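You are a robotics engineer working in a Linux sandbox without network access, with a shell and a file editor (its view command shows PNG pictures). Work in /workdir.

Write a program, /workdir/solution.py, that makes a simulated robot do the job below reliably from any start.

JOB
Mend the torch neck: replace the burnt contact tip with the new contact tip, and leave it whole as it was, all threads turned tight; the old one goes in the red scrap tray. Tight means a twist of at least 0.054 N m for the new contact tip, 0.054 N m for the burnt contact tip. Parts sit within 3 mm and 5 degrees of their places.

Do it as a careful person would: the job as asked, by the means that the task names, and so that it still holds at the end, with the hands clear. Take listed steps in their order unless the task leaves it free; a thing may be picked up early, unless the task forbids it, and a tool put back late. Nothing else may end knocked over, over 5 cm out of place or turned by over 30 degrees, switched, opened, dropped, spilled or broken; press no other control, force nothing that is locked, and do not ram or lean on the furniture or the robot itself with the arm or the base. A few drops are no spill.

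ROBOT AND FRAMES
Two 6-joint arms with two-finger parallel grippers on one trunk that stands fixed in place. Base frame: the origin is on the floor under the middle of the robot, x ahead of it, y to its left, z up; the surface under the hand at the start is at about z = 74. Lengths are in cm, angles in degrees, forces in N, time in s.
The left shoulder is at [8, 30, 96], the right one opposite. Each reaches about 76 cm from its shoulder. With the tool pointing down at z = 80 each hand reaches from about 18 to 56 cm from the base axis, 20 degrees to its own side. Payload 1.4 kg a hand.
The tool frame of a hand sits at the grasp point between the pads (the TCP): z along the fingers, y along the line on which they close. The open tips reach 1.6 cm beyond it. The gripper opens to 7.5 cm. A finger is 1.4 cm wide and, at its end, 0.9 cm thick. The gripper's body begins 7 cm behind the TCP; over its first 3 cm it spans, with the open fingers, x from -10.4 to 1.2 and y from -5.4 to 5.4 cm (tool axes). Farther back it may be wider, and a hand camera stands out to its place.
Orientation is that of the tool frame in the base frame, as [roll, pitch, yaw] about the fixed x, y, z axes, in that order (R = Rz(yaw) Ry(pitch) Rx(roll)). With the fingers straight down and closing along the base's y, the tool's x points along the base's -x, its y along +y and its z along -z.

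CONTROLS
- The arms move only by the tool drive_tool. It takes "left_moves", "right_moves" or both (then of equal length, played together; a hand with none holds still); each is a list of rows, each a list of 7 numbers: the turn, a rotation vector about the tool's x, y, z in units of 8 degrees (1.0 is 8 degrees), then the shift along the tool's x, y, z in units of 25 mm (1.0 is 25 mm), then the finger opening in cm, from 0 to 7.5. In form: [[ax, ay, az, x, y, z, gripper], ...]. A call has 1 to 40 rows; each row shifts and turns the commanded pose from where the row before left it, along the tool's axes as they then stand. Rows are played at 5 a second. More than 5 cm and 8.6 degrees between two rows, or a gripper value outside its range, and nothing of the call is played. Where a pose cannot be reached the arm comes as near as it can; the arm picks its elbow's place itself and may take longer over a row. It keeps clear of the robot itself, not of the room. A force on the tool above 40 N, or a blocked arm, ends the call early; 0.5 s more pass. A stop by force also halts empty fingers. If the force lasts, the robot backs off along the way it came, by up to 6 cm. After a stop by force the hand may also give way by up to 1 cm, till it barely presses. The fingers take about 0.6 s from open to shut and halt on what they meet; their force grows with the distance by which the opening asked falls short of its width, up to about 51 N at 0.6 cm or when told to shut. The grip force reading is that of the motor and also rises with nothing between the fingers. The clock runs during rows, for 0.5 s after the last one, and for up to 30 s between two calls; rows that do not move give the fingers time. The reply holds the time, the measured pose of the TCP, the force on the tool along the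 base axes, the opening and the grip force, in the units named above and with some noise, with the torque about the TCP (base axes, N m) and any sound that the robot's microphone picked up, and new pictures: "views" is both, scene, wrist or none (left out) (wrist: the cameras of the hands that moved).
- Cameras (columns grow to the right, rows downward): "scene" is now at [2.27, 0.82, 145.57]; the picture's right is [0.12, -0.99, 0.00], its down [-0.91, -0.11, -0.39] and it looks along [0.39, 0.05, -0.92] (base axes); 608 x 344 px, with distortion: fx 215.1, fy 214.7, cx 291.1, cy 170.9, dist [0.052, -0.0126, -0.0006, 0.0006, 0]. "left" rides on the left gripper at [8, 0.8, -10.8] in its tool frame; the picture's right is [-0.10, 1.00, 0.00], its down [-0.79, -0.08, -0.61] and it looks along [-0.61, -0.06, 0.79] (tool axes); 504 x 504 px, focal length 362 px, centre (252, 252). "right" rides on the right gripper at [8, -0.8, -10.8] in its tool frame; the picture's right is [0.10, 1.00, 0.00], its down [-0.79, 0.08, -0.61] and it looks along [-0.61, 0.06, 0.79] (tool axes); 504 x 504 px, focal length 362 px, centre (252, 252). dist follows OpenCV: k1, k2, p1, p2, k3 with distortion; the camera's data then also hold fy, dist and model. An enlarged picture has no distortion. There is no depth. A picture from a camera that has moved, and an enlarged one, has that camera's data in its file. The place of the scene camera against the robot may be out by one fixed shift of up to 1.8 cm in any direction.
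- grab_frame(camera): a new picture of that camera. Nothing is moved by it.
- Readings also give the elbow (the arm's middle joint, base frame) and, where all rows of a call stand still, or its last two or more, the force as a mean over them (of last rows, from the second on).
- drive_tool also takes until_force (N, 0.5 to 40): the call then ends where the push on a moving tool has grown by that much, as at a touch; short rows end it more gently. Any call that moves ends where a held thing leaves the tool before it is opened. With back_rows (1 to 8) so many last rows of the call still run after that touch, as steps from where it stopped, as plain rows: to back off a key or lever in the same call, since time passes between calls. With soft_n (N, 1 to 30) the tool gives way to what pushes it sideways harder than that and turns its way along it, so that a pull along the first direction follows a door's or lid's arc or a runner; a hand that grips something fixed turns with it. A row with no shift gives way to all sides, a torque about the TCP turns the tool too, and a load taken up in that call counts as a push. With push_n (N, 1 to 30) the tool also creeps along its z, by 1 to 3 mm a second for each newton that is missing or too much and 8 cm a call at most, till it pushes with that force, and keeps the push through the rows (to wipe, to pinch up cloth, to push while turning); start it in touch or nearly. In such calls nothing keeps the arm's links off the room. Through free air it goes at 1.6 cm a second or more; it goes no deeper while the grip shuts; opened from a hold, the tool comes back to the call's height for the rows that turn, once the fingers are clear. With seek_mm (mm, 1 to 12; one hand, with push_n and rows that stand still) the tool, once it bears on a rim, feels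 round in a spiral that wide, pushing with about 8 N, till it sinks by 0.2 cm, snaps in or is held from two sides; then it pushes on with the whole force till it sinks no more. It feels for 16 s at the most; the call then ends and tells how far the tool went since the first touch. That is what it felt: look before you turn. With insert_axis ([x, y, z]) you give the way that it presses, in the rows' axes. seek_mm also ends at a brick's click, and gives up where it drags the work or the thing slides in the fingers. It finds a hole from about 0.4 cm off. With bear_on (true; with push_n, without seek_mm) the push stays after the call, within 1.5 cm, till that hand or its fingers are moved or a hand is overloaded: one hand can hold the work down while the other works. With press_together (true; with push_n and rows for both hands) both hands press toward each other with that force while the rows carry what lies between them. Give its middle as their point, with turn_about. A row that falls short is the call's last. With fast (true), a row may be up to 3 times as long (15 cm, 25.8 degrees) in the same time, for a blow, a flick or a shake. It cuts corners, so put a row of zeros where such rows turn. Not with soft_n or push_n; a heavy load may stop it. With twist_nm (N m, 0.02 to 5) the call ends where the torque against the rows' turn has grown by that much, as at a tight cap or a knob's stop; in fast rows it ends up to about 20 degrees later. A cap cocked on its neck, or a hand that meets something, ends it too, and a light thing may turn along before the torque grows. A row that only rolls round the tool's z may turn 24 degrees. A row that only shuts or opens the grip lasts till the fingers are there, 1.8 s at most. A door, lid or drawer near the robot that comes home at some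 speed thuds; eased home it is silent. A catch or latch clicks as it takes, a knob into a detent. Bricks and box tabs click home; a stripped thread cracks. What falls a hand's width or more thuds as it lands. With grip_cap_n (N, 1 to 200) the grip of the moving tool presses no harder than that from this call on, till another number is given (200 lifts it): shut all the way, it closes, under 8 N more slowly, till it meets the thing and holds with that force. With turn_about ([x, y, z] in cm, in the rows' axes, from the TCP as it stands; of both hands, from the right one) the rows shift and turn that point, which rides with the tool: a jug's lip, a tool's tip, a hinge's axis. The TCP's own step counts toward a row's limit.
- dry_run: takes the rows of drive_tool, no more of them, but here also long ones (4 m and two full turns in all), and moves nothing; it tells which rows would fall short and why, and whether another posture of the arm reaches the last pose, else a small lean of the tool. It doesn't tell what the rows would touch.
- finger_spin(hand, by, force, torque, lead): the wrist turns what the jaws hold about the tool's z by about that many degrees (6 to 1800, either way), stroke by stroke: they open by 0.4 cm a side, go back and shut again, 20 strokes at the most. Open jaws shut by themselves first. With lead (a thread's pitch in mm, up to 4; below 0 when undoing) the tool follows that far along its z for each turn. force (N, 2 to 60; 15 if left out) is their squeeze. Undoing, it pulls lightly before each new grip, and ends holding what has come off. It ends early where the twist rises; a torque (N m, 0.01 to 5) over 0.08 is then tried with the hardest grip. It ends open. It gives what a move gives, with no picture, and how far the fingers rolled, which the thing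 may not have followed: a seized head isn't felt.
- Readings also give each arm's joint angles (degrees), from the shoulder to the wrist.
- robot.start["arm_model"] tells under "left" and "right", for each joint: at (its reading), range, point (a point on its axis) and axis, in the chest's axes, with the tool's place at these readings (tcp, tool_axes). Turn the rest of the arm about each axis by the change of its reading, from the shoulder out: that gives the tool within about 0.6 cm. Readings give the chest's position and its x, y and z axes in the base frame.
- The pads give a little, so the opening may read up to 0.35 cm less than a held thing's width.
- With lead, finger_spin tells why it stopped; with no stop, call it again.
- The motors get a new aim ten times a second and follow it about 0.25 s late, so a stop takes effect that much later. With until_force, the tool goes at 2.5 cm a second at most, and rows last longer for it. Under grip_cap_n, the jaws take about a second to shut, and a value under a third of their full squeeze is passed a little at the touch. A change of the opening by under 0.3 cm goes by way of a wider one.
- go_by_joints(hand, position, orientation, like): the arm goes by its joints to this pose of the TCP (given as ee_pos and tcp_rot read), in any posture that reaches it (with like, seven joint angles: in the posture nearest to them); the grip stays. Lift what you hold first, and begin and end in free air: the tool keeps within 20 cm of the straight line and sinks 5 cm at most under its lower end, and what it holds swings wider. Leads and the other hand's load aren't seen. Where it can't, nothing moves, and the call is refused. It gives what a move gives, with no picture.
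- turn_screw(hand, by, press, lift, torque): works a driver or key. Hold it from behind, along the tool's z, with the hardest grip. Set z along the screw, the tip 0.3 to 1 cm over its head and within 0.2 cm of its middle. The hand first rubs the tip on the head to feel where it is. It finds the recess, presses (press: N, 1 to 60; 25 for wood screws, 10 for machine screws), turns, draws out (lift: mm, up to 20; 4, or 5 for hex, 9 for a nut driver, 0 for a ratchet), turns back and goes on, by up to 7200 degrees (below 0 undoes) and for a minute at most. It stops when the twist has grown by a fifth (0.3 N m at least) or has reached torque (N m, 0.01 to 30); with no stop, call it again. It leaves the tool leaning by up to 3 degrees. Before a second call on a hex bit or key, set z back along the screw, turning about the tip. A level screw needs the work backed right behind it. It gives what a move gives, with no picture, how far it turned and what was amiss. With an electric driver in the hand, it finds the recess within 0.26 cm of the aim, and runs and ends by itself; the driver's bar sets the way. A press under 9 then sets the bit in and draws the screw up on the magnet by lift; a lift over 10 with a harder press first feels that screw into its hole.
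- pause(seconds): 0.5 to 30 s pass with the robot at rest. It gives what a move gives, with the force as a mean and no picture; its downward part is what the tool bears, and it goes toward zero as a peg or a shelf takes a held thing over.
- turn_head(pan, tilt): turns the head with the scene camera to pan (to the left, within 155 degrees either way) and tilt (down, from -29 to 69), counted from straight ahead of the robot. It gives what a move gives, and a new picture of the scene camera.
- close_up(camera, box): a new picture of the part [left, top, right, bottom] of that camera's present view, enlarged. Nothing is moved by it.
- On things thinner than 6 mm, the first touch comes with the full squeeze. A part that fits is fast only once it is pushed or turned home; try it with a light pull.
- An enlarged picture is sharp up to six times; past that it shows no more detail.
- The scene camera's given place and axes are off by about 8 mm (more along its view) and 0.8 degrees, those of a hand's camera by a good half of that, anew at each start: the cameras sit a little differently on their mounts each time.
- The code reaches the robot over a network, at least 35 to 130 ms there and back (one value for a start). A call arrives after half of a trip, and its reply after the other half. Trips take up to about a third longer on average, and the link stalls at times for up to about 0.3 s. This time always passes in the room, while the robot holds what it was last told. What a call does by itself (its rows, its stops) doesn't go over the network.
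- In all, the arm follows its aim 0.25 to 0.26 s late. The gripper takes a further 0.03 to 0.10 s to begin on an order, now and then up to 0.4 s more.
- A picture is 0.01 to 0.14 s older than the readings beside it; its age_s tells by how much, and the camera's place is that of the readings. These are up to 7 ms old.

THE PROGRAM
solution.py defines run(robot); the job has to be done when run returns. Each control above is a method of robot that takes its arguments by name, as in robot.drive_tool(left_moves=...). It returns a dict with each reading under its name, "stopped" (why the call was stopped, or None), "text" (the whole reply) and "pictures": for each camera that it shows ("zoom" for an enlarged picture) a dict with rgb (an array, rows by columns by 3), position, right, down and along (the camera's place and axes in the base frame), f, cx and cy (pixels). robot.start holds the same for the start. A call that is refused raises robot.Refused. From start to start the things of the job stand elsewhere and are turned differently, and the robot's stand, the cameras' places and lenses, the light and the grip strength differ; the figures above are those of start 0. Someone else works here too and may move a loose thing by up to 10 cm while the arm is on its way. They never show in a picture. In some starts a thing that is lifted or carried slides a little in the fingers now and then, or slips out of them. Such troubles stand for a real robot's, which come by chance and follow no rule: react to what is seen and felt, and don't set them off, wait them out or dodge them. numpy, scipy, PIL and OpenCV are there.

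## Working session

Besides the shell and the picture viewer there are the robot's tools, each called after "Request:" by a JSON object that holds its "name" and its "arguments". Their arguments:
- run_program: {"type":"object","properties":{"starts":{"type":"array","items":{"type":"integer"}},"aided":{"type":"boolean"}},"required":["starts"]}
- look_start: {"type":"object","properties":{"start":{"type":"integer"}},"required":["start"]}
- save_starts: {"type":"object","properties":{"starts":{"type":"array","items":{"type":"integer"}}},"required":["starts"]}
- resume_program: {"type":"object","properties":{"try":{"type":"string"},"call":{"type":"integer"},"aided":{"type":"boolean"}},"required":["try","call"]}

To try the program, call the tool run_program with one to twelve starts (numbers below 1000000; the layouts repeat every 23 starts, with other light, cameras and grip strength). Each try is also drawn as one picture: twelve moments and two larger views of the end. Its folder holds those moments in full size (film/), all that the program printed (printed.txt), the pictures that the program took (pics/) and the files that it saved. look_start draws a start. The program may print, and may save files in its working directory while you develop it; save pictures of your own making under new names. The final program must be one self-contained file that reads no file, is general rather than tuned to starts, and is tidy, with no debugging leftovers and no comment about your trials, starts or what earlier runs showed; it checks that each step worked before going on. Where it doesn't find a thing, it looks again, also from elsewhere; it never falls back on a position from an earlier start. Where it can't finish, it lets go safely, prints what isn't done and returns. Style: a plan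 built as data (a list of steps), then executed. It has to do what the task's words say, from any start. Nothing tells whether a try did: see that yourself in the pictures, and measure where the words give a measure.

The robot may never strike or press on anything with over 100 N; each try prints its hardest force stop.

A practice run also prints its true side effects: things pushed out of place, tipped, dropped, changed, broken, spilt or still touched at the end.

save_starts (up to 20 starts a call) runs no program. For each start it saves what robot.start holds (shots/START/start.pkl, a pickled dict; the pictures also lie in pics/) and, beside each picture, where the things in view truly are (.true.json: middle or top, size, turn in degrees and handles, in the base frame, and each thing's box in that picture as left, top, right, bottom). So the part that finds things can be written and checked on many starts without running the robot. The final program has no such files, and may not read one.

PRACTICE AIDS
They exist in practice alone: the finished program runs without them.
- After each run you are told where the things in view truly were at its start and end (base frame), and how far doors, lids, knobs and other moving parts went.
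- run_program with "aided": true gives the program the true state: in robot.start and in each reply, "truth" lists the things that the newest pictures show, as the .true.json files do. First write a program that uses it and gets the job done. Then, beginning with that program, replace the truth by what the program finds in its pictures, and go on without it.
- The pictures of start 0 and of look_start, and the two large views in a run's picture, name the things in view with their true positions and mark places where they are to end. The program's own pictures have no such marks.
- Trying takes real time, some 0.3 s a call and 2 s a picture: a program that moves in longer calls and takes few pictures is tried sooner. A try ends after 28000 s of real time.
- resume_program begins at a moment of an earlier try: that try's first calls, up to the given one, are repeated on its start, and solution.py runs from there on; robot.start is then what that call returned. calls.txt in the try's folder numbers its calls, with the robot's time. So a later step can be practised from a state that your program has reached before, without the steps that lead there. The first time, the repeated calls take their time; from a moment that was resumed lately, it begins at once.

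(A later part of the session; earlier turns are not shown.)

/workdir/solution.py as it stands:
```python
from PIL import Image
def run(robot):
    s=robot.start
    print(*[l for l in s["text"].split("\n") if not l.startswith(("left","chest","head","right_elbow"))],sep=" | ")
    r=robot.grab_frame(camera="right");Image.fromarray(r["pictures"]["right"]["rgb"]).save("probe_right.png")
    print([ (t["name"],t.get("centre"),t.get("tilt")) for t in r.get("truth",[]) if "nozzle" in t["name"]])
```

```bash
cd /workdir; cat src/f_job.py
```

```text
# ---------------------------------------------------------------- the job

STROKE = 120            # degrees by which one stroke turns a tip
MOST_STROKES = 30
SCREW_GRIP = 4.4        # the height at which the fingers turn a tip
STROKE_RISE = 0.04      # how far a tip travels in one stroke
CLUTCH_GRIP = 40        # N: the pads slip on a tip well above the twist that is asked, and spare the thread
TIGHT_TWIST = 0.054     # N m
SNAP_PUSH = 18.5        # N: a hand that can push this hard gets the nozzle home
MOST_LEAN = 3.2         # a nozzle that leans more than this is fitted anew
PECKS = (0, 0, -0.12, 0.12, -0.24, 0.24, 0, -0.36, 0.36, -0.18, 0.18, 0)    # shifts along the camera's ray, for a search
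ATTEMPTS = 10


class Job:
    """The steps of the job, and what has been done of it."""

    def __init__(self, robot):
        self.robot, self.bench = robot, Bench()
        self.hands = [Hand(robot, side, self.bench) for side in ("left", "right")]
        self.hand = self.box = self.picture = self.dark_at_first = None
        self.cramped = None    # a part that can't be seen or gripped where it is
        self.serving = {}      # which holds are known to serve at the neck, with the bench as it is now
        self.offers = 0        # how often the held part has been brought to the neck
        self.refits = 0        # how often the nozzle has been pulled off again
        self.pans = itertools.cycle([0, 25, -25])
        self.thread = 0        # degrees that it took to undo the burnt tip
        self.scrapped = self.tight = self.closed = False

    # -- looking over the bench

    def overview(self):
        """A picture of the bench from the head, with both hands out of its way."""
        for hand in self.hands:
            hand.rest()
        picture = self.robot.close_up(camera="scene", box=self.box)["pictures"]["zoom"]
        self.picture = dict(picture, camera=camera_pose(picture), cast=colour_cast(picture["rgb"]))
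        note("overview", picture=self.picture)
        return self.picture

    def look_round(self):
        bench = self.bench
        view = self.robot.turn_head(pan=next(self.pans), tilt=58)["pictures"]["scene"]
        corners = [(x, y, TABLE) for x in (18, 76) for y in (-42, 42)]
        corners = np.clip(pixel(view, apply(np.linalg.inv(camera_pose(view)), corners)), 0, view["rgb"].shape[1::-1])
        self.box = np.r_[corners.min(0), corners.max(0)].astype(int).tolist()
        picture = self.overview()
        if not bench.find_neck(picture):
            raise Trouble("the torch neck is not to be seen")
        if not bench.find_tray(picture):
            raise Trouble("the scrap tray is not to be seen")
        self.dark_at_first = cv2.dilate(sooty(picture), np.ones((3, 3), np.uint8))
        bench.nozzle.place, bench.burnt.place = Sighting(bench.neck, UP), Sighting(bench.neck + SEAT_HEIGHT * UP, UP)
        self.survey(picture)
        others = [bench.tray[:3, 3]] + ([bench.new.middle()] if bench.new.place else [])
        self.hand = min(self.hands, key=lambda hand: max(hand.reach(bench.neck) + 12, *map(hand.reach, others)))

    def survey(self, picture=None):
        """Bring what is known of the loose things up to date."""
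        bench, picture = self.bench, picture or self.overview()
        bench.find_leaflet(picture)
        bench.find_tray(picture)
        self.serving = {}
        for part in bench.parts:
            if bench.on_neck(part) or (part is bench.burnt and self.scrapped) or (self.hand and self.hand.part is part):
                continue
            colour = part.colour(picture) * (1 - self.dark_at_first if part is bench.burnt else 1)
            part.likely = [guesses[0] for guesses in bench.candidates(part, picture, colour)[:3]]
            if part.likely and part.likely[0].quality > 0.65:
                part.place = part.likely[0]
            note("survey", name=part.name, likely=[(p.origin, p.axis, round(p.quality, 2)) for p in part.likely])

    def search(self, part):
        """Look for a part with the hand camera: wherever the head sees something like it, then all round the neck."""
        hand, neck = self.hand, self.bench.neck
        across = heading(hand.bearing(neck) + 90)
        points = [place.at(part.shape.middle) for place in dict.fromkeys(part.likely + [part.place]) if place is not None]
        looks = [(point, 0) for point in points] + list(itertools.product(points[:1], (-75, 75)))
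        looks += [(neck + aside * across, offset) for offset, aside in
                  ((-70, 0), (70, 0), (0, 0), (0, 15), (0, -15), (-70, -14), (70, 14))]
        best = None
        for point, offset in looks:
            yaw = hand.bearing(point) + offset
            if not any(hand.look_from(point + rise * UP - 9 * heading(yaw), yaw, 0) for rise in (9, 14, 19)):
                continue
            found = hand.examine(part, neck, 40)
            if found is not None and (best is None or found.quality > best.quality):
                best = found
                if best.quality > CLEAR_VIEW:
                    break
        part.place = best
        if best is None:
            self.cramped = part
            raise Trouble("the %s is not to be seen" % part.name)

    def look_at_neck(self):
        """See whether a part that has been lost sits on the neck."""
        bench, hand = self.bench, self.hand
        lost = [part for part in bench.parts if part.place is None and part is not hand.part]
        lost = [part for part in lost if not (part is bench.burnt and self.scrapped)]
        if not lost or hand.part is not None or not hand.calibrated:
            return
        yaw = hand.bearing(bench.neck)
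        if not hand.look_from(bench.neck + 11 * UP - 4 * heading(yaw), yaw, 15):
            return
        hand.fingers(7.5)
        for part in lost:
            place = Sighting(bench.neck + UP * (0 if part is bench.nozzle else SEAT_HEIGHT), UP)
            found = hand.sight(part.shape, part.colour, place, 1.2, 4)
            if found is not None and np.linalg.norm(found.origin - place.origin) < 1.2:
                part.place = place

    # -- fetching and putting down

    def use(self, hand):
        if hand is not self.hand:
            self.hand.rest()
            self.hand = hand
        if not hand.calibrated:
            hand.calibrate()

    def yaws_at_neck(self, hand, part, hold):
        """The span of yaws in which the hand can fit a part that it holds so, or None. A tip needs room for a stroke;
        the nozzle goes back turned as it was, unless that is far off the arm's bearing."""
        if lean_of(hold) < -30:    # the part would hide the holder from the camera
            return None
        neck, opening = self.bench.neck, 2 * part.shape.radius
        if part is self.bench.nozzle:
            aside = wrapped(hand.gripped_at - part.turned - hand.bearing(upright(hold, neck, 0)[:3, 3]))
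            heights, span, aside = (0, 8), 0, aside if abs(aside) < 50 else 0
        else:
            heights, span, aside = (SEAT_HEIGHT + 0.4, 6), STROKE, 0
        yaws = hand.widest_turn(lambda yaw: [upright(hold, neck + h * UP, yaw) for h in heights], span, opening, aside)
        return yaws if yaws and yaws[1] - yaws[0] >= span / 3 else None

    def serves(self, hand, part, tool):
        """Whether the hand could take a part, gripped in this pose, to where it has to go."""
        hold = part.place.moved(np.linalg.inv(tool))
        if part is self.bench.burnt:
            reaches = [other.reach(self.bench.tray[:3, 3]) for other in self.hands]
            return hand.reach(self.bench.tray[:3, 3]) <= max(50, min(reaches))
        if self.bench.on_neck(part):
            return not self.tight or (hand.calibrated and hand.hardest_push(hold.origin, hand.solve(tool)) > 1.15 * SNAP_PUSH)
        key = hand, part, round(lean_of(hold) / 3)
        if key not in self.serving:
            self.serving[key] = self.yaws_at_neck(hand, part, hold) is not None
        return self.serving[key]

    def grips(self, part, skip):
        """The grips (hand, yaw, lean) within reach that touch only the parts in `skip`, the best first,
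        each with whether it serves."""
        grips = [(cost + (hand is not self.hand) * (1 if hand.calibrated else 2.5), hand, yaw, lean)
                 for hand in self.hands for cost, yaw, lean in hand.grips(part, skip)]
        for _, hand, yaw, lean in sorted(grips, key=lambda grip: grip[0]):
            tool = grip_pose(part, yaw, lean)
            if all(hand.solve(t, margin=4) is not None for t in (tool, backed(tool, HOVER), hand.lifted(part, tool))):
                yield (hand, yaw, lean), self.serves(hand, part, tool)

    def choose_grip(self, part):
        """The hand, yaw and lean with which a part is best picked up, or None. If need be, a finger may brush a loose tip."""
        for skip in ([part], [part, self.bench.burnt, self.bench.new]):
            fallback = None
            for grip, serves in self.grips(part, skip):
                if serves:
                    note("grip", name=part.name, hand=grip[0].side, yaw=round(wrapped(grip[1] - grip[0].bearing(part.middle()))), lean=grip[2])
                    return grip
                fallback = fallback or grip
            if fallback is not None:
                note("grip", name=part.name, fallback=fallback[0].side, yaw=round(wrapped(fallback[1] - fallback[0].bearing(part.middle()))), lean=fallback[2])
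                return fallback
        return None

    def handy(self, part, place):
        """Whether there would be a grip that serves if the held part came to rest at a place, or a little askew of it."""
        def works(degrees):
            part.place = place.moved(swung(np.eye(4), place.at(part.shape.middle), UP * math.radians(degrees)))
            found = any(serves for _, serves in self.grips(part, [part]))
            part.place = None
            return found
        return works(0) if place.standing() else works(-10) and works(10)

    def hover_at(self, part):
        """Bring open fingers before a part, following it if it is not where it was. Returns the grip that is meant."""
        bench, seen = self.bench, self.bench.on_neck(part)
        for _ in range(5):
            if not seen:
                self.survey()
                if part.place is None or part.doubted or self.choose_grip(part) is None:
                    self.search(part)
            if part is bench.burnt and bench.in_tray(part.middle()):
                raise Trouble("the burnt tip is in the scrap tray already")
            part.doubted, guess, grip = True, part.place, self.choose_grip(part)
            if not bench.on_neck(part) and (grip is None or len(part.tried) > 2):
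                self.cramped = part
            if grip is None or self.cramped is part:
                raise Trouble("there is no way to grip the %s where it is" % part.name)
            hand, yaw, lean = grip
            self.use(hand)
            part.tried.append(grip)
            hand.fingers(2 * part.shape.radius + 2.2, grip_cap_n=200)
            hand.go(backed(grip_pose(part, yaw, lean), HOVER))
            if bench.on_neck(part):
                part.place = hand.sight(part.shape, part.colour, guess, 2.5, 3)
                if part.place is None:
                    raise Trouble("the %s is not to be seen on the neck" % part.name)
            else:
                part.place = hand.examine(part, part.middle(), 12)
            seen = part.place is not None
            if seen and np.linalg.norm(part.place.origin - guess.origin) < 1.5 and angle(part.place.axis, guess.axis) < 15:
                return grip
            note("ELSEWHERE", name=part.name, guess=guess.origin, found=part.place and part.place.origin)
            part.tried.pop()
        raise Trouble("the %s is not where it seems to be" % part.name)

    def fetch(self, part):
        """Have a part in the fingers, wherever it is now."""
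        if self.hand.part is part:
            return
        if self.hand.part is not None:
            self.put_down()
        hand, yaw, lean = self.hover_at(part)
        hand.close_in(part, yaw, lean)
        tool = hand.tool()
        target = hand.lifted(part, tool)
        if self.bench.on_neck(part) and not hand.pull(4.8, 1.2):
            raise Trouble("the %s does not come off" % part.name)
        part.place = None
        hand.slide(shifted(tool, UP * max(2.0, (hand.tool() - tool)[2, 3] + 0.5)), 0.5)
        hand.slide(target, 0.6)
        hand.feel()
        part.doubted, part.tried = False, []

    def choose_drag(self, part):
        """The hand, tool pose, opening and shift with which a part is best slid into the open, or None."""
        bench = self.bench
        middle, bare = part.middle(), bench.bare(self.picture)
        edge = brink(bare)

        def gaps(shift):
            return bench.distances(np.linspace(middle, middle + shift, 11), [part])

        def cost(shift):
            point = middle + shift
            free = min(bare[tuple(cell_of(point))] + 2, gaps(shift)[-1] + 1, 0.7 * np.linalg.norm((point - bench.neck)[:2]), 7)
            stretch = max(abs(self.hand.reach(point) - 37) - 7, 0)
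            return 0.1 * np.linalg.norm(shift) + 0.2 * stretch + 0.2 * edge[tuple(cell_of(point))] - free
        shifts = [far * heading(yaw) for far in (4, 7, 10, 13) for yaw in range(0, 360, 20)]
        shifts = [shift for shift in shifts if (np.diff(np.minimum(gaps(shift), part.shape.length / 2 + 1)) > -0.1).all()]
        shifts.sort(key=cost)
        pinches = [(price + (hand is not self.hand), hand, tool, opening)
                   for hand in self.hands for price, tool, opening in hand.pinches(part)]
        ways = ((hand, tool, opening, shift) for _, hand, tool, opening in sorted(pinches, key=lambda pinch: pinch[0])
                if all(hand.solve(shifted(tool, rise * UP)) is not None for rise in (0, HOVER))
                for shift in shifts[:15] if hand.can_slide(part, tool, opening, shift))
        return next(ways, None)

    def drag(self, part):
        """Get any hold on a part and slide it into the open; whether there was a way to."""
        self.search(part)
        way = self.choose_drag(part)
        if way is None:
            return False
        hand, tool, opening, shift = way
        note("drag", name=part.name, hand=hand.side, middle=part.middle(), shift=shift, opening=round(opening, 1), z=tool[:3, 2], y=tool[:3, 1], axis=part.place.axis)
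        self.use(hand)
        hand.fingers(opening, grip_cap_n=15)
        hand.go(shifted(tool, HOVER * UP))
        hand.anchor()
        hand.slide(shifted(tool, 0.5 * UP), 0.5)
        hand.settle(tool, HELD, (0.25, 0.2, 0.12, 2.5, 4), 4)
        hand.fingers(0, 8)
        if hand.opening < 0.5:
            raise Trouble("the fingers did not close on the %s" % part.name)
        hand.slide(shifted(tool, shift + 0.15 * UP), 0.4)
        part.place = part.place.moved(shifted(np.eye(4), shift))
        hand.let_go()
< truncated lines 279-416 >
... aiming `depth` below it. Returns the tool's pose before that."""
        hand, foot = self.hand, self.hand.hold.origin
        way, step = hand.shoulder_way(foot)
        over = hand.tool(hand.trace([upright(hand.hold, aim, yaw)])[0] + 0.6 * step)
        hand.settle(over, foot, (0.06, 0.06, 0.25, 1.2, 8), 8, way)
        over = hand.tool()
        hand.bob(foot, aim[2] - depth)
        hand.feel()
        return over

    def feel_in(self, yaw, depth, sunk, aside):
        """Peck at the holder's top till the held part's foot goes `sunk` deeper than it does on the rim; a first
        peck `aside` gauges that rim. Returns the point at which the foot went in."""
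        hand = self.hand
        mouth = self.line_up(yaw, 0.8)
        aim, rests = mouth + aside * heading(yaw + 90), []
        for shift in PECKS:
            over = self.peck(aim, yaw, depth)
            level = apply(hand.tool(), hand.hold.origin)[2]
            rim = np.median([apply(tool, hand.hold.origin)[2] for tool in rests] or [mouth[2] - 0.25])
            note("peck", aim=aim - mouth, foot=apply(hand.tool(), hand.hold.origin) - mouth, rim=round(rim - mouth[2], 2), force=hand.force)
            if level < rim - sunk and (rests or not aside):
                return aim
            rests.append(hand.tool())
            hand.check_hold()
            # A picture tells little along the camera's ray; that the foot rests on the rim makes up for it.
            foot = apply(hand.tool(), hand.hold.origin)
            off, along = foot - self.mouth(), unit(foot - hand.camera()[:3, 3])
            note("off", seen=off, along=along)
            if off[2] < -sunk - 0.08 and np.linalg.norm(off[:2]) < 0.2:    # a part that slides in the fingers spoils the gauge
                return aim
            off -= along * off[2] * along[2] / (along[2] ** 2 + 0.07)
            start = apply(over, hand.hold.origin)
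            aim = start + hand.shoulder_way(hand.hold.origin)[0] * (mouth - start)[2]
            aim[:2] += shift * unit(along[:2]) - off[:2]
            hand.bob(hand.hold.origin, foot[2] + 0.75)
        raise Trouble("the %s does not go over the holder's top" % hand.part.name)

    def bring_to_neck(self, part, height):
        """Fetch a part and hold it over the neck. Returns the span of yaws that is open to the hand."""
        self.offers = self.offers + 1 if self.hand.part is part else 1
        self.fetch(part)
        hand = self.hand
        yaws = self.yaws_at_neck(hand, part, hand.hold) if hand.check_hold() and self.offers <= 3 else None
        if yaws is None:
            self.put_down()
            raise Trouble("the %s has to be gripped anew" % part.name)
        hand.go(upright(hand.hold, self.bench.neck + height * UP, yaws[1]))
        hand.anchor()
        return yaws

    # -- the steps

    def calibrate(self):
        self.hand.calibrate()

    def take_nozzle_off(self):
        self.fetch(self.bench.nozzle)
        self.hand.check_hold()
        self.put_down()

    def make_room(self):
        """Drag the cramped part into the open; failing that, move the nozzle, which may hide or block it."""
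        part, nozzle = self.cramped, self.bench.nozzle
        self.cramped, part.tried = None, []
        if part.place is not None and self.drag(part):
            return
        if part is not nozzle and nozzle.place is not None and not self.bench.on_neck(nozzle):
            before = nozzle.middle()
            if part.place is None or np.linalg.norm(part.middle() - before) < 12:
                self.fetch(nozzle)
                self.hand.check_hold()
                self.put_down([before] + ([] if part.place is None else [part.middle()]))

    def unscrew(self):
        hand, burnt = self.hand, self.bench.burnt
        start, degrees = self.reach_for_tip(1)
        for _ in range(MOST_STROKES):
            self.stroke(burnt, start, degrees, 200)
            self.thread += degrees
            tool = hand.tool()
            if hand.comes_free():
                hold = Sighting(self.bench.neck + (MOUTH_HEIGHT - 0.3) * UP, UP).moved(np.linalg.inv(tool))
                hand.part, hand.hold, burnt.place = burnt, hold, None
                hand.slide(shifted(tool, 3.5 * UP), 0.5)
                return hand.feel()
            self.stroke_back(start, degrees)
        raise Trouble("the burnt tip does not come loose")

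    def scrap(self):
        bench, burnt = self.bench, self.bench.burnt
        if self.hand.part is not burnt:
            self.scrapped = burnt.place is not None and bench.in_tray(burnt.middle())
            if self.scrapped:
                return
            self.fetch(burnt)
        hand = self.hand
        for _ in range(2):
            tray, target = bench.tray, self.way_into_tray()
            if np.abs(hand.miss(shifted(target, HOVER * UP), HELD, (1.2, 1.2, 1.2, 5, 10))[0]).max() > 1:
                hand.go(shifted(target, HOVER * UP))
                self.look_at_tray()
        hand.anchor()
        for height in (4, 0):
            if np.linalg.norm((bench.tray - tray)[:3, 3]) > 1.5:
                raise Trouble("the scrap tray has moved")
            hand.slide(shifted(target, height * UP), 0.6)
            self.look_at_tray()
        if not bench.in_tray(apply(hand.tool(), hand.hold.at(burnt.shape.middle)), margin=1.5):
            raise Trouble("the scrap tray has moved")
        hand.let_go(HOVER)
        picture = hand.snap()
        note("hand", arm=hand, picture=picture)
        bench.find_tray(picture)
        self.scrapped = any(bench.in_tray(guesses[0].at(burnt.shape.middle)) for guesses in bench.candidates(burnt, picture))
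        if not self.scrapped:
            self.survey()
            self.scrapped = burnt.place is None or bench.in_tray(burnt.middle())

    def way_into_tray(self):
        """The tool pose in which the held part is let go, as near the middle of the tray's floor as can be."""
        hand = self.hand
        for across, height, along in itertools.product((0, -1.3, 1.3), (0.3, 1.5), (0, -2.5, 2.5)):
            point = apply(self.bench.tray, [along, across, TRAY_FLOOR + height])
            way = next(hand.ways_down(point, [15, -8, 0, 8, 22, 30, 38, 45, 52], HOVER), None)
            if way is not None:
                note("tray_way", along=along, height=height, yaw=round(way[0] - hand.bearing(point)), lean=way[1])
                return hand.laid(point, *way)
        self.put_down()
        raise Trouble("the scrap tray is out of the %s hand's reach" % hand.side)

    def look_at_tray(self):
        self.hand.feel()
        if not self.bench.find_tray(self.hand.snap()):
            picture = self.robot.close_up(camera="scene", box=self.box)["pictures"]["zoom"]
            if not self.bench.find_tray(dict(picture, camera=camera_pose(picture), cast=self.picture["cast"])):
                raise Trouble("the scrap tray is not to be seen")

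    def start_tip(self):
        new = self.bench.new
        low, high = self.bring_to_neck(new, 5.5)
        hand = self.hand
        for _ in range(3):
            self.feel_in(high, depth=0.7, sunk=0.14, aside=0.45)
            hand.anchor()
            hand.follow(hand.arc(shifted(hand.tool(), -0.35 * UP), self.bench.neck, low - high, -STROKE_RISE))
            note("turned", foot=apply(hand.tool(), hand.hold.origin) - self.bench.neck, force=hand.force)
            hand.feel()
            if not hand.comes_free():
                break
            hand.slide(shifted(hand.tool(), 1.5 * UP), 0.4)
            hand.feel()
            hand.go(upright(hand.hold, self.bench.neck + 5 * UP, high))
        else:
            raise Trouble("the new tip does not take the thread")
        new.place = Sighting(self.bench.neck + SEAT_HEIGHT * UP, UP)
        hand.let_go(4)
        if math.isinf(self.seating(new, MOUTH_HEIGHT - 0.4)[0]):
            new.place = None
            raise Trouble("the new tip did not stay in the holder")

    def tighten(self):
        """Turn till the tip sits on its shoulder and the pads slip on it against more than the twist that is asked."""
        hand, new = self.hand, self.bench.new
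        start, degrees = self.reach_for_tip(-1)
        twists = []
        for count in range(1, MOST_STROKES):
            twists.append(self.stroke(new, start, degrees, CLUTCH_GRIP))
            self.stroke_back(start, degrees)
            if count * abs(degrees) > self.thread and count > 2 and min(twists[-2:]) > TIGHT_TWIST + 0.04:
                if self.seating(new, SEAT_HEIGHT)[0] < SEAT_HEIGHT + 0.2:
                    self.tight = True
                    return hand.let_go()
        raise Trouble("the new tip does not come tight")

    def set_nozzle(self):
        """Set the nozzle over the holder. A hand whose posture is too soft to push it home lets go."""
        nozzle = self.bench.nozzle
        yaw = self.bring_to_neck(nozzle, 8)[1]
        hand = self.hand
        hand.slide(upright(hand.hold, self.line_up(yaw, 4.1) + 0.9 * UP, yaw), 0.4)
        foot = self.feel_in(yaw, depth=1.4, sunk=0.5, aside=0) + (LOOSE_HEIGHT - MOUTH_HEIGHT) * UP
        nozzle.place = Sighting(foot, UP)
        note("push_power", most=hand.hardest_push(hand.hold.origin, hand.q), lean=lean_of(hand.hold))
        if hand.hardest_push(hand.hold.origin, hand.q) < SNAP_PUSH:
            self.leave_nozzle()

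    def leave_nozzle(self):
        """Leave the nozzle loose on the neck, to be gripped anew."""
        hand = self.hand
        hand.feel()
        hand.slide(upright(hand.hold, self.bench.nozzle.place.origin + 0.4 * UP, hand.yaw()), 0.25)
        hand.let_go(HOVER)

    def push_nozzle(self):
        """Push till the nozzle snaps on, try it with a light pull, and see that it sits home and upright."""
        bench, nozzle = self.bench, self.bench.nozzle
        if self.hand.part is not nozzle:
            hand, yaw, lean = self.hover_at(nozzle)
            hand.close_in(nozzle, yaw, lean)
            hand.check_hold()
        hand, home = self.hand, np.r_[nozzle.place.origin[:2], bench.neck[2]]
        target = upright(hand.hold, home, hand.yaw())
        aims = hand.led(hand.line(target, 0.25))
        pushes = [aims[-1] + force * hand.per_newton(hand.hold.origin, hand.q) for force in range(2, 33, 2)]
        aims += [aim for aim in pushes if np.linalg.norm((hand.tool(aim) - target)[:3, 3]) < LONGEST_LEAD]
        snapped = False
        for first in range(0, len(aims), 2):
            hand.send(aims[first:first + 2])
            note("push", foot=apply(hand.tool(), hand.hold.origin) - home, force=hand.force, tilt=np.degrees(hand.hold.moved(hand.tool()).axis[:2]))
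            if snapped or hand.force[2] > 32:
                break
            snapped = "snap" in hand.reply["text"] and (apply(hand.tool(), hand.hold.origin) - home)[2] < 0.6
        hand.anchor()
        if hand.comes_free():
            self.leave_nozzle()
            raise Trouble("the nozzle does not snap on")
        nozzle.place = Sighting(bench.neck, UP)
        hand.let_go(HOVER)
        height, lean = self.seating(nozzle, 0)
        if height > (0.25 if snapped else 0.12):
            raise Trouble("the nozzle is not home")
        if lean > MOST_LEAN and self.refits < 2:
            self.refits += 1
            self.fetch(nozzle)
            raise Trouble("the nozzle snapped on askew")
        self.closed = True

    def withdraw(self):
        for hand in self.hands:
            hand.rest()

    # -- after trouble

    def recover(self):
        """Get the hand clear, keeping only a part that is loose in it, and look at the bench anew."""
        hand = self.hand
        if hand is None:
            return
        hand.read(self.robot.pause(seconds=1.0))
        hand.anchor()
        part = hand.part
        if part is not None and hand.opening > 0.5:
            part.place = hand.hold.moved(hand.tool())
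            if not self.bench.on_neck(part) or hand.comes_free():
                by_neck = np.linalg.norm(part.place.origin - self.bench.neck - 4 * UP) < 5.5
                lift = max(0, (self.bench.neck[2] + 8 if by_neck else TABLE + 5) - part.place.origin[2])
                part.place = None
                return hand.slide(shifted(hand.tool(), lift * UP), 0.5)
        elif part is not None:
            part.place = hand.part = None
        if hand.grip < 1 or hand.clearance(hand.q) < 2:
            hand.let_go(4)
        self.look_at_neck()
        self.survey()


Step = collections.namedtuple("Step", "name act done")
PLAN = [
    Step("find the torch neck and the scrap tray", Job.look_round, lambda job: job.hand is not None),
    Step("calibrate the hand on the neck", Job.calibrate, lambda job: job.hand.calibrated),
    Step("take the nozzle off", Job.take_nozzle_off,
         lambda job: job.tight or not (job.bench.on_neck(job.bench.nozzle) or job.hand.part is job.bench.nozzle)),
    Step("make room to grip a cramped part", Job.make_room, lambda job: job.cramped is None),
    Step("unscrew the burnt tip", Job.unscrew, lambda job: not job.bench.on_neck(job.bench.burnt)),
    Step("put the burnt tip in the scrap tray", Job.scrap, lambda job: job.scrapped),
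    Step("start the new tip in its thread", Job.start_tip, lambda job: job.bench.on_neck(job.bench.new)),
    Step("screw the new tip tight", Job.tighten, lambda job: job.tight),
    Step("set the nozzle on the neck", Job.set_nozzle, lambda job: job.bench.on_neck(job.bench.nozzle)),
    Step("push the nozzle home", Job.push_nozzle, lambda job: job.closed),
    Step("draw the hands clear", Job.withdraw, lambda job: all(hand.resting() for hand in job.hands)),
]
# What is left to do when a step of the plan can't be finished.
RETREAT = [
    Step("put down what the hand holds", Job.put_down, lambda job: job.hand is None or job.hand.part is None),
    PLAN[-1],
]


def attempt(job, act):
    """Whether an action went through; whatever stops it, the hand must not be left where it is."""
    try:
        act(job)
    except Exception as trouble:
        print("Trouble:", trouble)
        note("TROUBLE", what=trouble if isinstance(trouble, Trouble) else "CRASH " + traceback.format_exc())
        return False
    return True


def carry_out(job, plan):
    """Keep taking the first step that is not done. Returns whether all of them got done."""
    tries = collections.Counter()
    while True:
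        step = next((step for step in plan if not step.done(job)), None)
        if step is None:
            return True
        tries[step] += 1
        if tries[step] > ATTEMPTS:
            return False
        note("STEP", name=step.name)
        if not attempt(job, step.act):
            attempt(job, Job.recover)


def run(robot):
    job = Job(robot)
    if carry_out(job, PLAN):
        print("Done: the new tip is tight, the nozzle is on, and the burnt tip is in the scrap tray.")
    else:
        carry_out(job, RETREAT)
        print("Not done:", "; ".join(step.name for step in PLAN if job.hand is None or not step.done(job)))
```

```bash
cd /workdir; cp bak/final_c10.py solution.py; sed -n 275,420p src/f_job.py
```

```text
            raise Trouble("the fingers did not close on the %s" % part.name)
        hand.slide(shifted(tool, shift + 0.15 * UP), 0.4)
        part.place = part.place.moved(shifted(np.eye(4), shift))
        hand.let_go()
        return True

    def put_down(self, avoid=()):
        """Stand or lay the held part on a bare piece of the bench, out of the way of what is still to be done
        and so that it can be gripped anew. A part that can't be stood up is best laid across the arm's bearing."""
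        bench, hand, part = self.bench, self.hand, self.hand.part
        lean, aside = lean_of(hand.hold), 0
        if not -29 < lean < 54:
            lean, aside = lean - math.copysign(90, lean), 80
        needed = [np.full(3, np.inf), *avoid]
        if bench.new.place is not None and not bench.on_neck(bench.new):
            grip = self.choose_grip(bench.new)
            tools = [backed(grip_pose(bench.new, *grip[1:]), back) for back in (0, HOVER)] if grip else []
            needed += [point for tool in tools for point in apply(tool, hand_points(3.4)) if point[2] < TABLE + 9]
        needed, bare = np.array(needed), bench.bare(self.picture)
        edge = brink(bare)

        def cost(point):
            away = np.linalg.norm((needed - point)[:, :2], axis=1).min()
            free = min(bare[tuple(cell_of(point))], bench.distances(point[None] + UP)[0], 6.5)
            stretch = max(abs(hand.reach(point) - 37) - 7, 0)
            carry = np.linalg.norm((point - bench.neck)[:2])
            return 0.3 * carry + 0.2 * stretch + 0.6 * edge[tuple(cell_of(point))] - free - min(away, 5)
        floor = bench.neck - NECK_HEIGHT * UP
        points = [floor + far * heading(yaw) for far in range(6, 23, 2) for yaw in range(0, 360, 12)]
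        points = [point for point in sorted(points, key=cost)[:60] if bare[tuple(cell_of(point))] > 3]
        ways = ((point, *way) for point in points for way in hand.ways_down(point, [lean], HOVER + 2, aside))
        first = next(ways, None)
        if first is None:
            raise Trouble("there is no room on the bench for the %s" % part.name)
        ways = itertools.islice(itertools.chain([first], ways), 150)
        point, yaw, lean = next((way for way in ways if self.handy(part, hand.hold.moved(hand.laid(*way)))), first)
        note("put_down", point=point, yaw=round(yaw - hand.bearing(point)), lean=round(lean), bare=round(bare[tuple(cell_of(point))], 1), first=point is first[0])
        hand.go(shifted(hand.laid(point, yaw, lean), 4 * UP))
        hand.feel()
        if part is not bench.burnt and hand.check_hold():
            lean += wrapped(4 * (lean_of(hand.hold) - lean)) / 4
        target = hand.laid(point, yaw, lean)
        hand.anchor()
        hand.slide(shifted(target, UP), 0.7)
        hand.slide(shifted(target, -0.7 * UP), 0.25)
        note("down", rest=(hand.tool() - target)[:3, 3], force=hand.force)
        hand.feel()
        part.place = hand.hold.moved(hand.tool())
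        hand.let_go()

    # -- turning a tip

    def reach_for_tip(self, way):
        """Bring the open fingers round the tip on the neck. Returns the pose at which a stroke begins, and its turn."""
        hand, neck = self.hand, self.bench.neck
        best = None
        for lean in (15, 22, 30, 38):
            yaws = hand.widest_turn(lambda yaw: [tool_pose(neck + h * UP, yaw, lean, HELD) for h in (SCREW_GRIP, 9)], STROKE, 3.0)
            if yaws and (best is None or yaws[1] - yaws[0] > best[2] - best[1] + 1):
                best = lean, *yaws
            if best and best[2] - best[1] > STROKE - 1:
                break
        if best is None or best[2] - best[1] < STROKE / 3:
            raise Trouble("the %s hand can't turn round the neck" % hand.side)
        lean, low, high = best
        start = tool_pose(neck + SCREW_GRIP * UP, low if way > 0 else high, lean, HELD)
        hand.fingers(3.2)
        hand.go(shifted(start, 4.5 * UP))
        hand.anchor()
        if hand.sight(HOLDER, brass, Sighting(neck, UP), 0.8, 2) is None:
            raise Trouble("the tip's holder is not to be seen")
        hand.slide(start, 0.6)
        note("strokes", lean=lean, low=low - hand.bearing(neck), high=high - hand.bearing(neck))
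        return start, way * (high - low)

    def stroke(self, part, start, degrees, grip):
        """Grip the tip on the neck and turn it once. Returns the twist that the hand feels at the end."""
        hand = self.hand
        if hand.settle(start, HELD, (0.15, 0.2, 0.2, 1.5, 6)) > 3:
            raise Trouble("the fingers can't be brought round the %s" % part.name)
        hand.fingers(0, 4 if grip > 100 else 7, grip_cap_n=grip)
        if hand.opening < 0.5:
            part.place = None
        hand.check_grip(part)
        start = shifted(start, UP * (apply(hand.tool(), HELD) - apply(start, HELD)))
        path = hand.arc(start, self.bench.neck, degrees, STROKE_RISE * degrees / STROKE)
        aims = hand.led(path)
        hand.send(aims + aims[-1:] * 2)
        twist = -math.copysign(1, degrees) * hand.moment[2]
        note("stroke", twist=twist, lag=(hand.q - hand.aim).round(1), force=hand.force, moment=hand.moment, at=apply(hand.tool(), HELD) - self.bench.neck, o=hand.opening)
        hand.send(path[-1:])
        return twist

    def stroke_back(self, start, degrees):
        hand, neck = self.hand, self.bench.neck
        hand.fingers(3.0, 3)
        hand.follow(hand.arc(swung(start, neck, UP * math.radians(degrees)), neck, -degrees))

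    def seating(self, part, expected):
        """How high the foot of a part on the neck is, measured against the neck itself, and how much the part leans.
        Both are infinite if it is not there."""
        hand, neck = self.hand, self.bench.neck
        found = hand.sight(part.shape, part.colour, Sighting(neck + expected * UP, UP), 0.8, 2)
        if found is None:
            return math.inf, math.inf
        eye, middle = hand.camera()[:3, 3], found.at(part.shape.middle)
        holder = None if part is self.bench.nozzle else hand.sight(HOLDER, brass, Sighting(neck, UP), 0.8, 2)
        base = neck + HOLDER.middle * UP if holder is None else holder.at(HOLDER.middle)
        far = np.linalg.norm((neck - eye)[:2])
        levels = [eye[2] + (p - eye)[2] * far / np.linalg.norm((p - eye)[:2]) for p in (middle, base)]
        height = levels[0] - part.shape.middle - levels[1] + HOLDER.middle
        note("height", name=part.name, height=height, plain=found.origin - neck, lean=np.degrees(found.axis[:2]))
        return (height, angle(found.axis, UP)) if np.linalg.norm((middle - base)[:2]) < 0.7 else (math.inf, math.inf)

    # -- fitting a part to the neck

    def mouth(self):
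        """Where the hand camera sees the middle of the holder's top; if that is out of view, a tip in it tells."""
        neck, marks = self.bench.neck, [(HOLDER, brass, 0)] + [(TIP, copper, SEAT_HEIGHT)] * self.tight
        for shape, colour, height in marks:
            found = self.hand.sight(shape, colour, Sighting(neck + height * UP, UP), 0.8, 1.5)
            if found is not None and np.linalg.norm(found.origin - neck - height * UP) < 1.2:
                return found.at(shape.middle) + (MOUTH_HEIGHT - height - shape.middle) * UP
        raise Trouble("the tip's holder is not to be seen")

    def line_up(self, yaw, height):
        """Hold the part upright with its foot at a height over the holder's top. Returns the middle of that top."""
        hand, tolerance = self.hand, (0.2, 0.2, 0.3, 2, 8)
        for _ in range(3):
            if not hand.check_hold():
                raise Trouble("the %s can't be made out in the fingers" % hand.part.name)
            mouth = self.mouth()
            target = upright(hand.hold, mouth + height * UP, yaw)
            miss = np.abs(hand.miss(target, hand.hold.origin, tolerance)[0]).max()
            if miss > 2.5:
                hand.slide(target, 0.4)
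            if hand.settle(target, hand.hold.origin, tolerance) < 1.3 and miss < 2.5:
                break
        return mouth

    def peck(self, aim, yaw, depth):
        """Lower the held part onto a point, aiming `depth` below it. Returns the tool's pose before that."""
        hand, foot = self.hand, self.hand.hold.origin
        way, step = hand.shoulder_way(foot)
        over = hand.tool(hand.trace([upright(hand.hold, aim, yaw)])[0] + 0.6 * step)
        hand.settle(over, foot, (0.06, 0.06, 0.25, 1.2, 8), 8, way)
```

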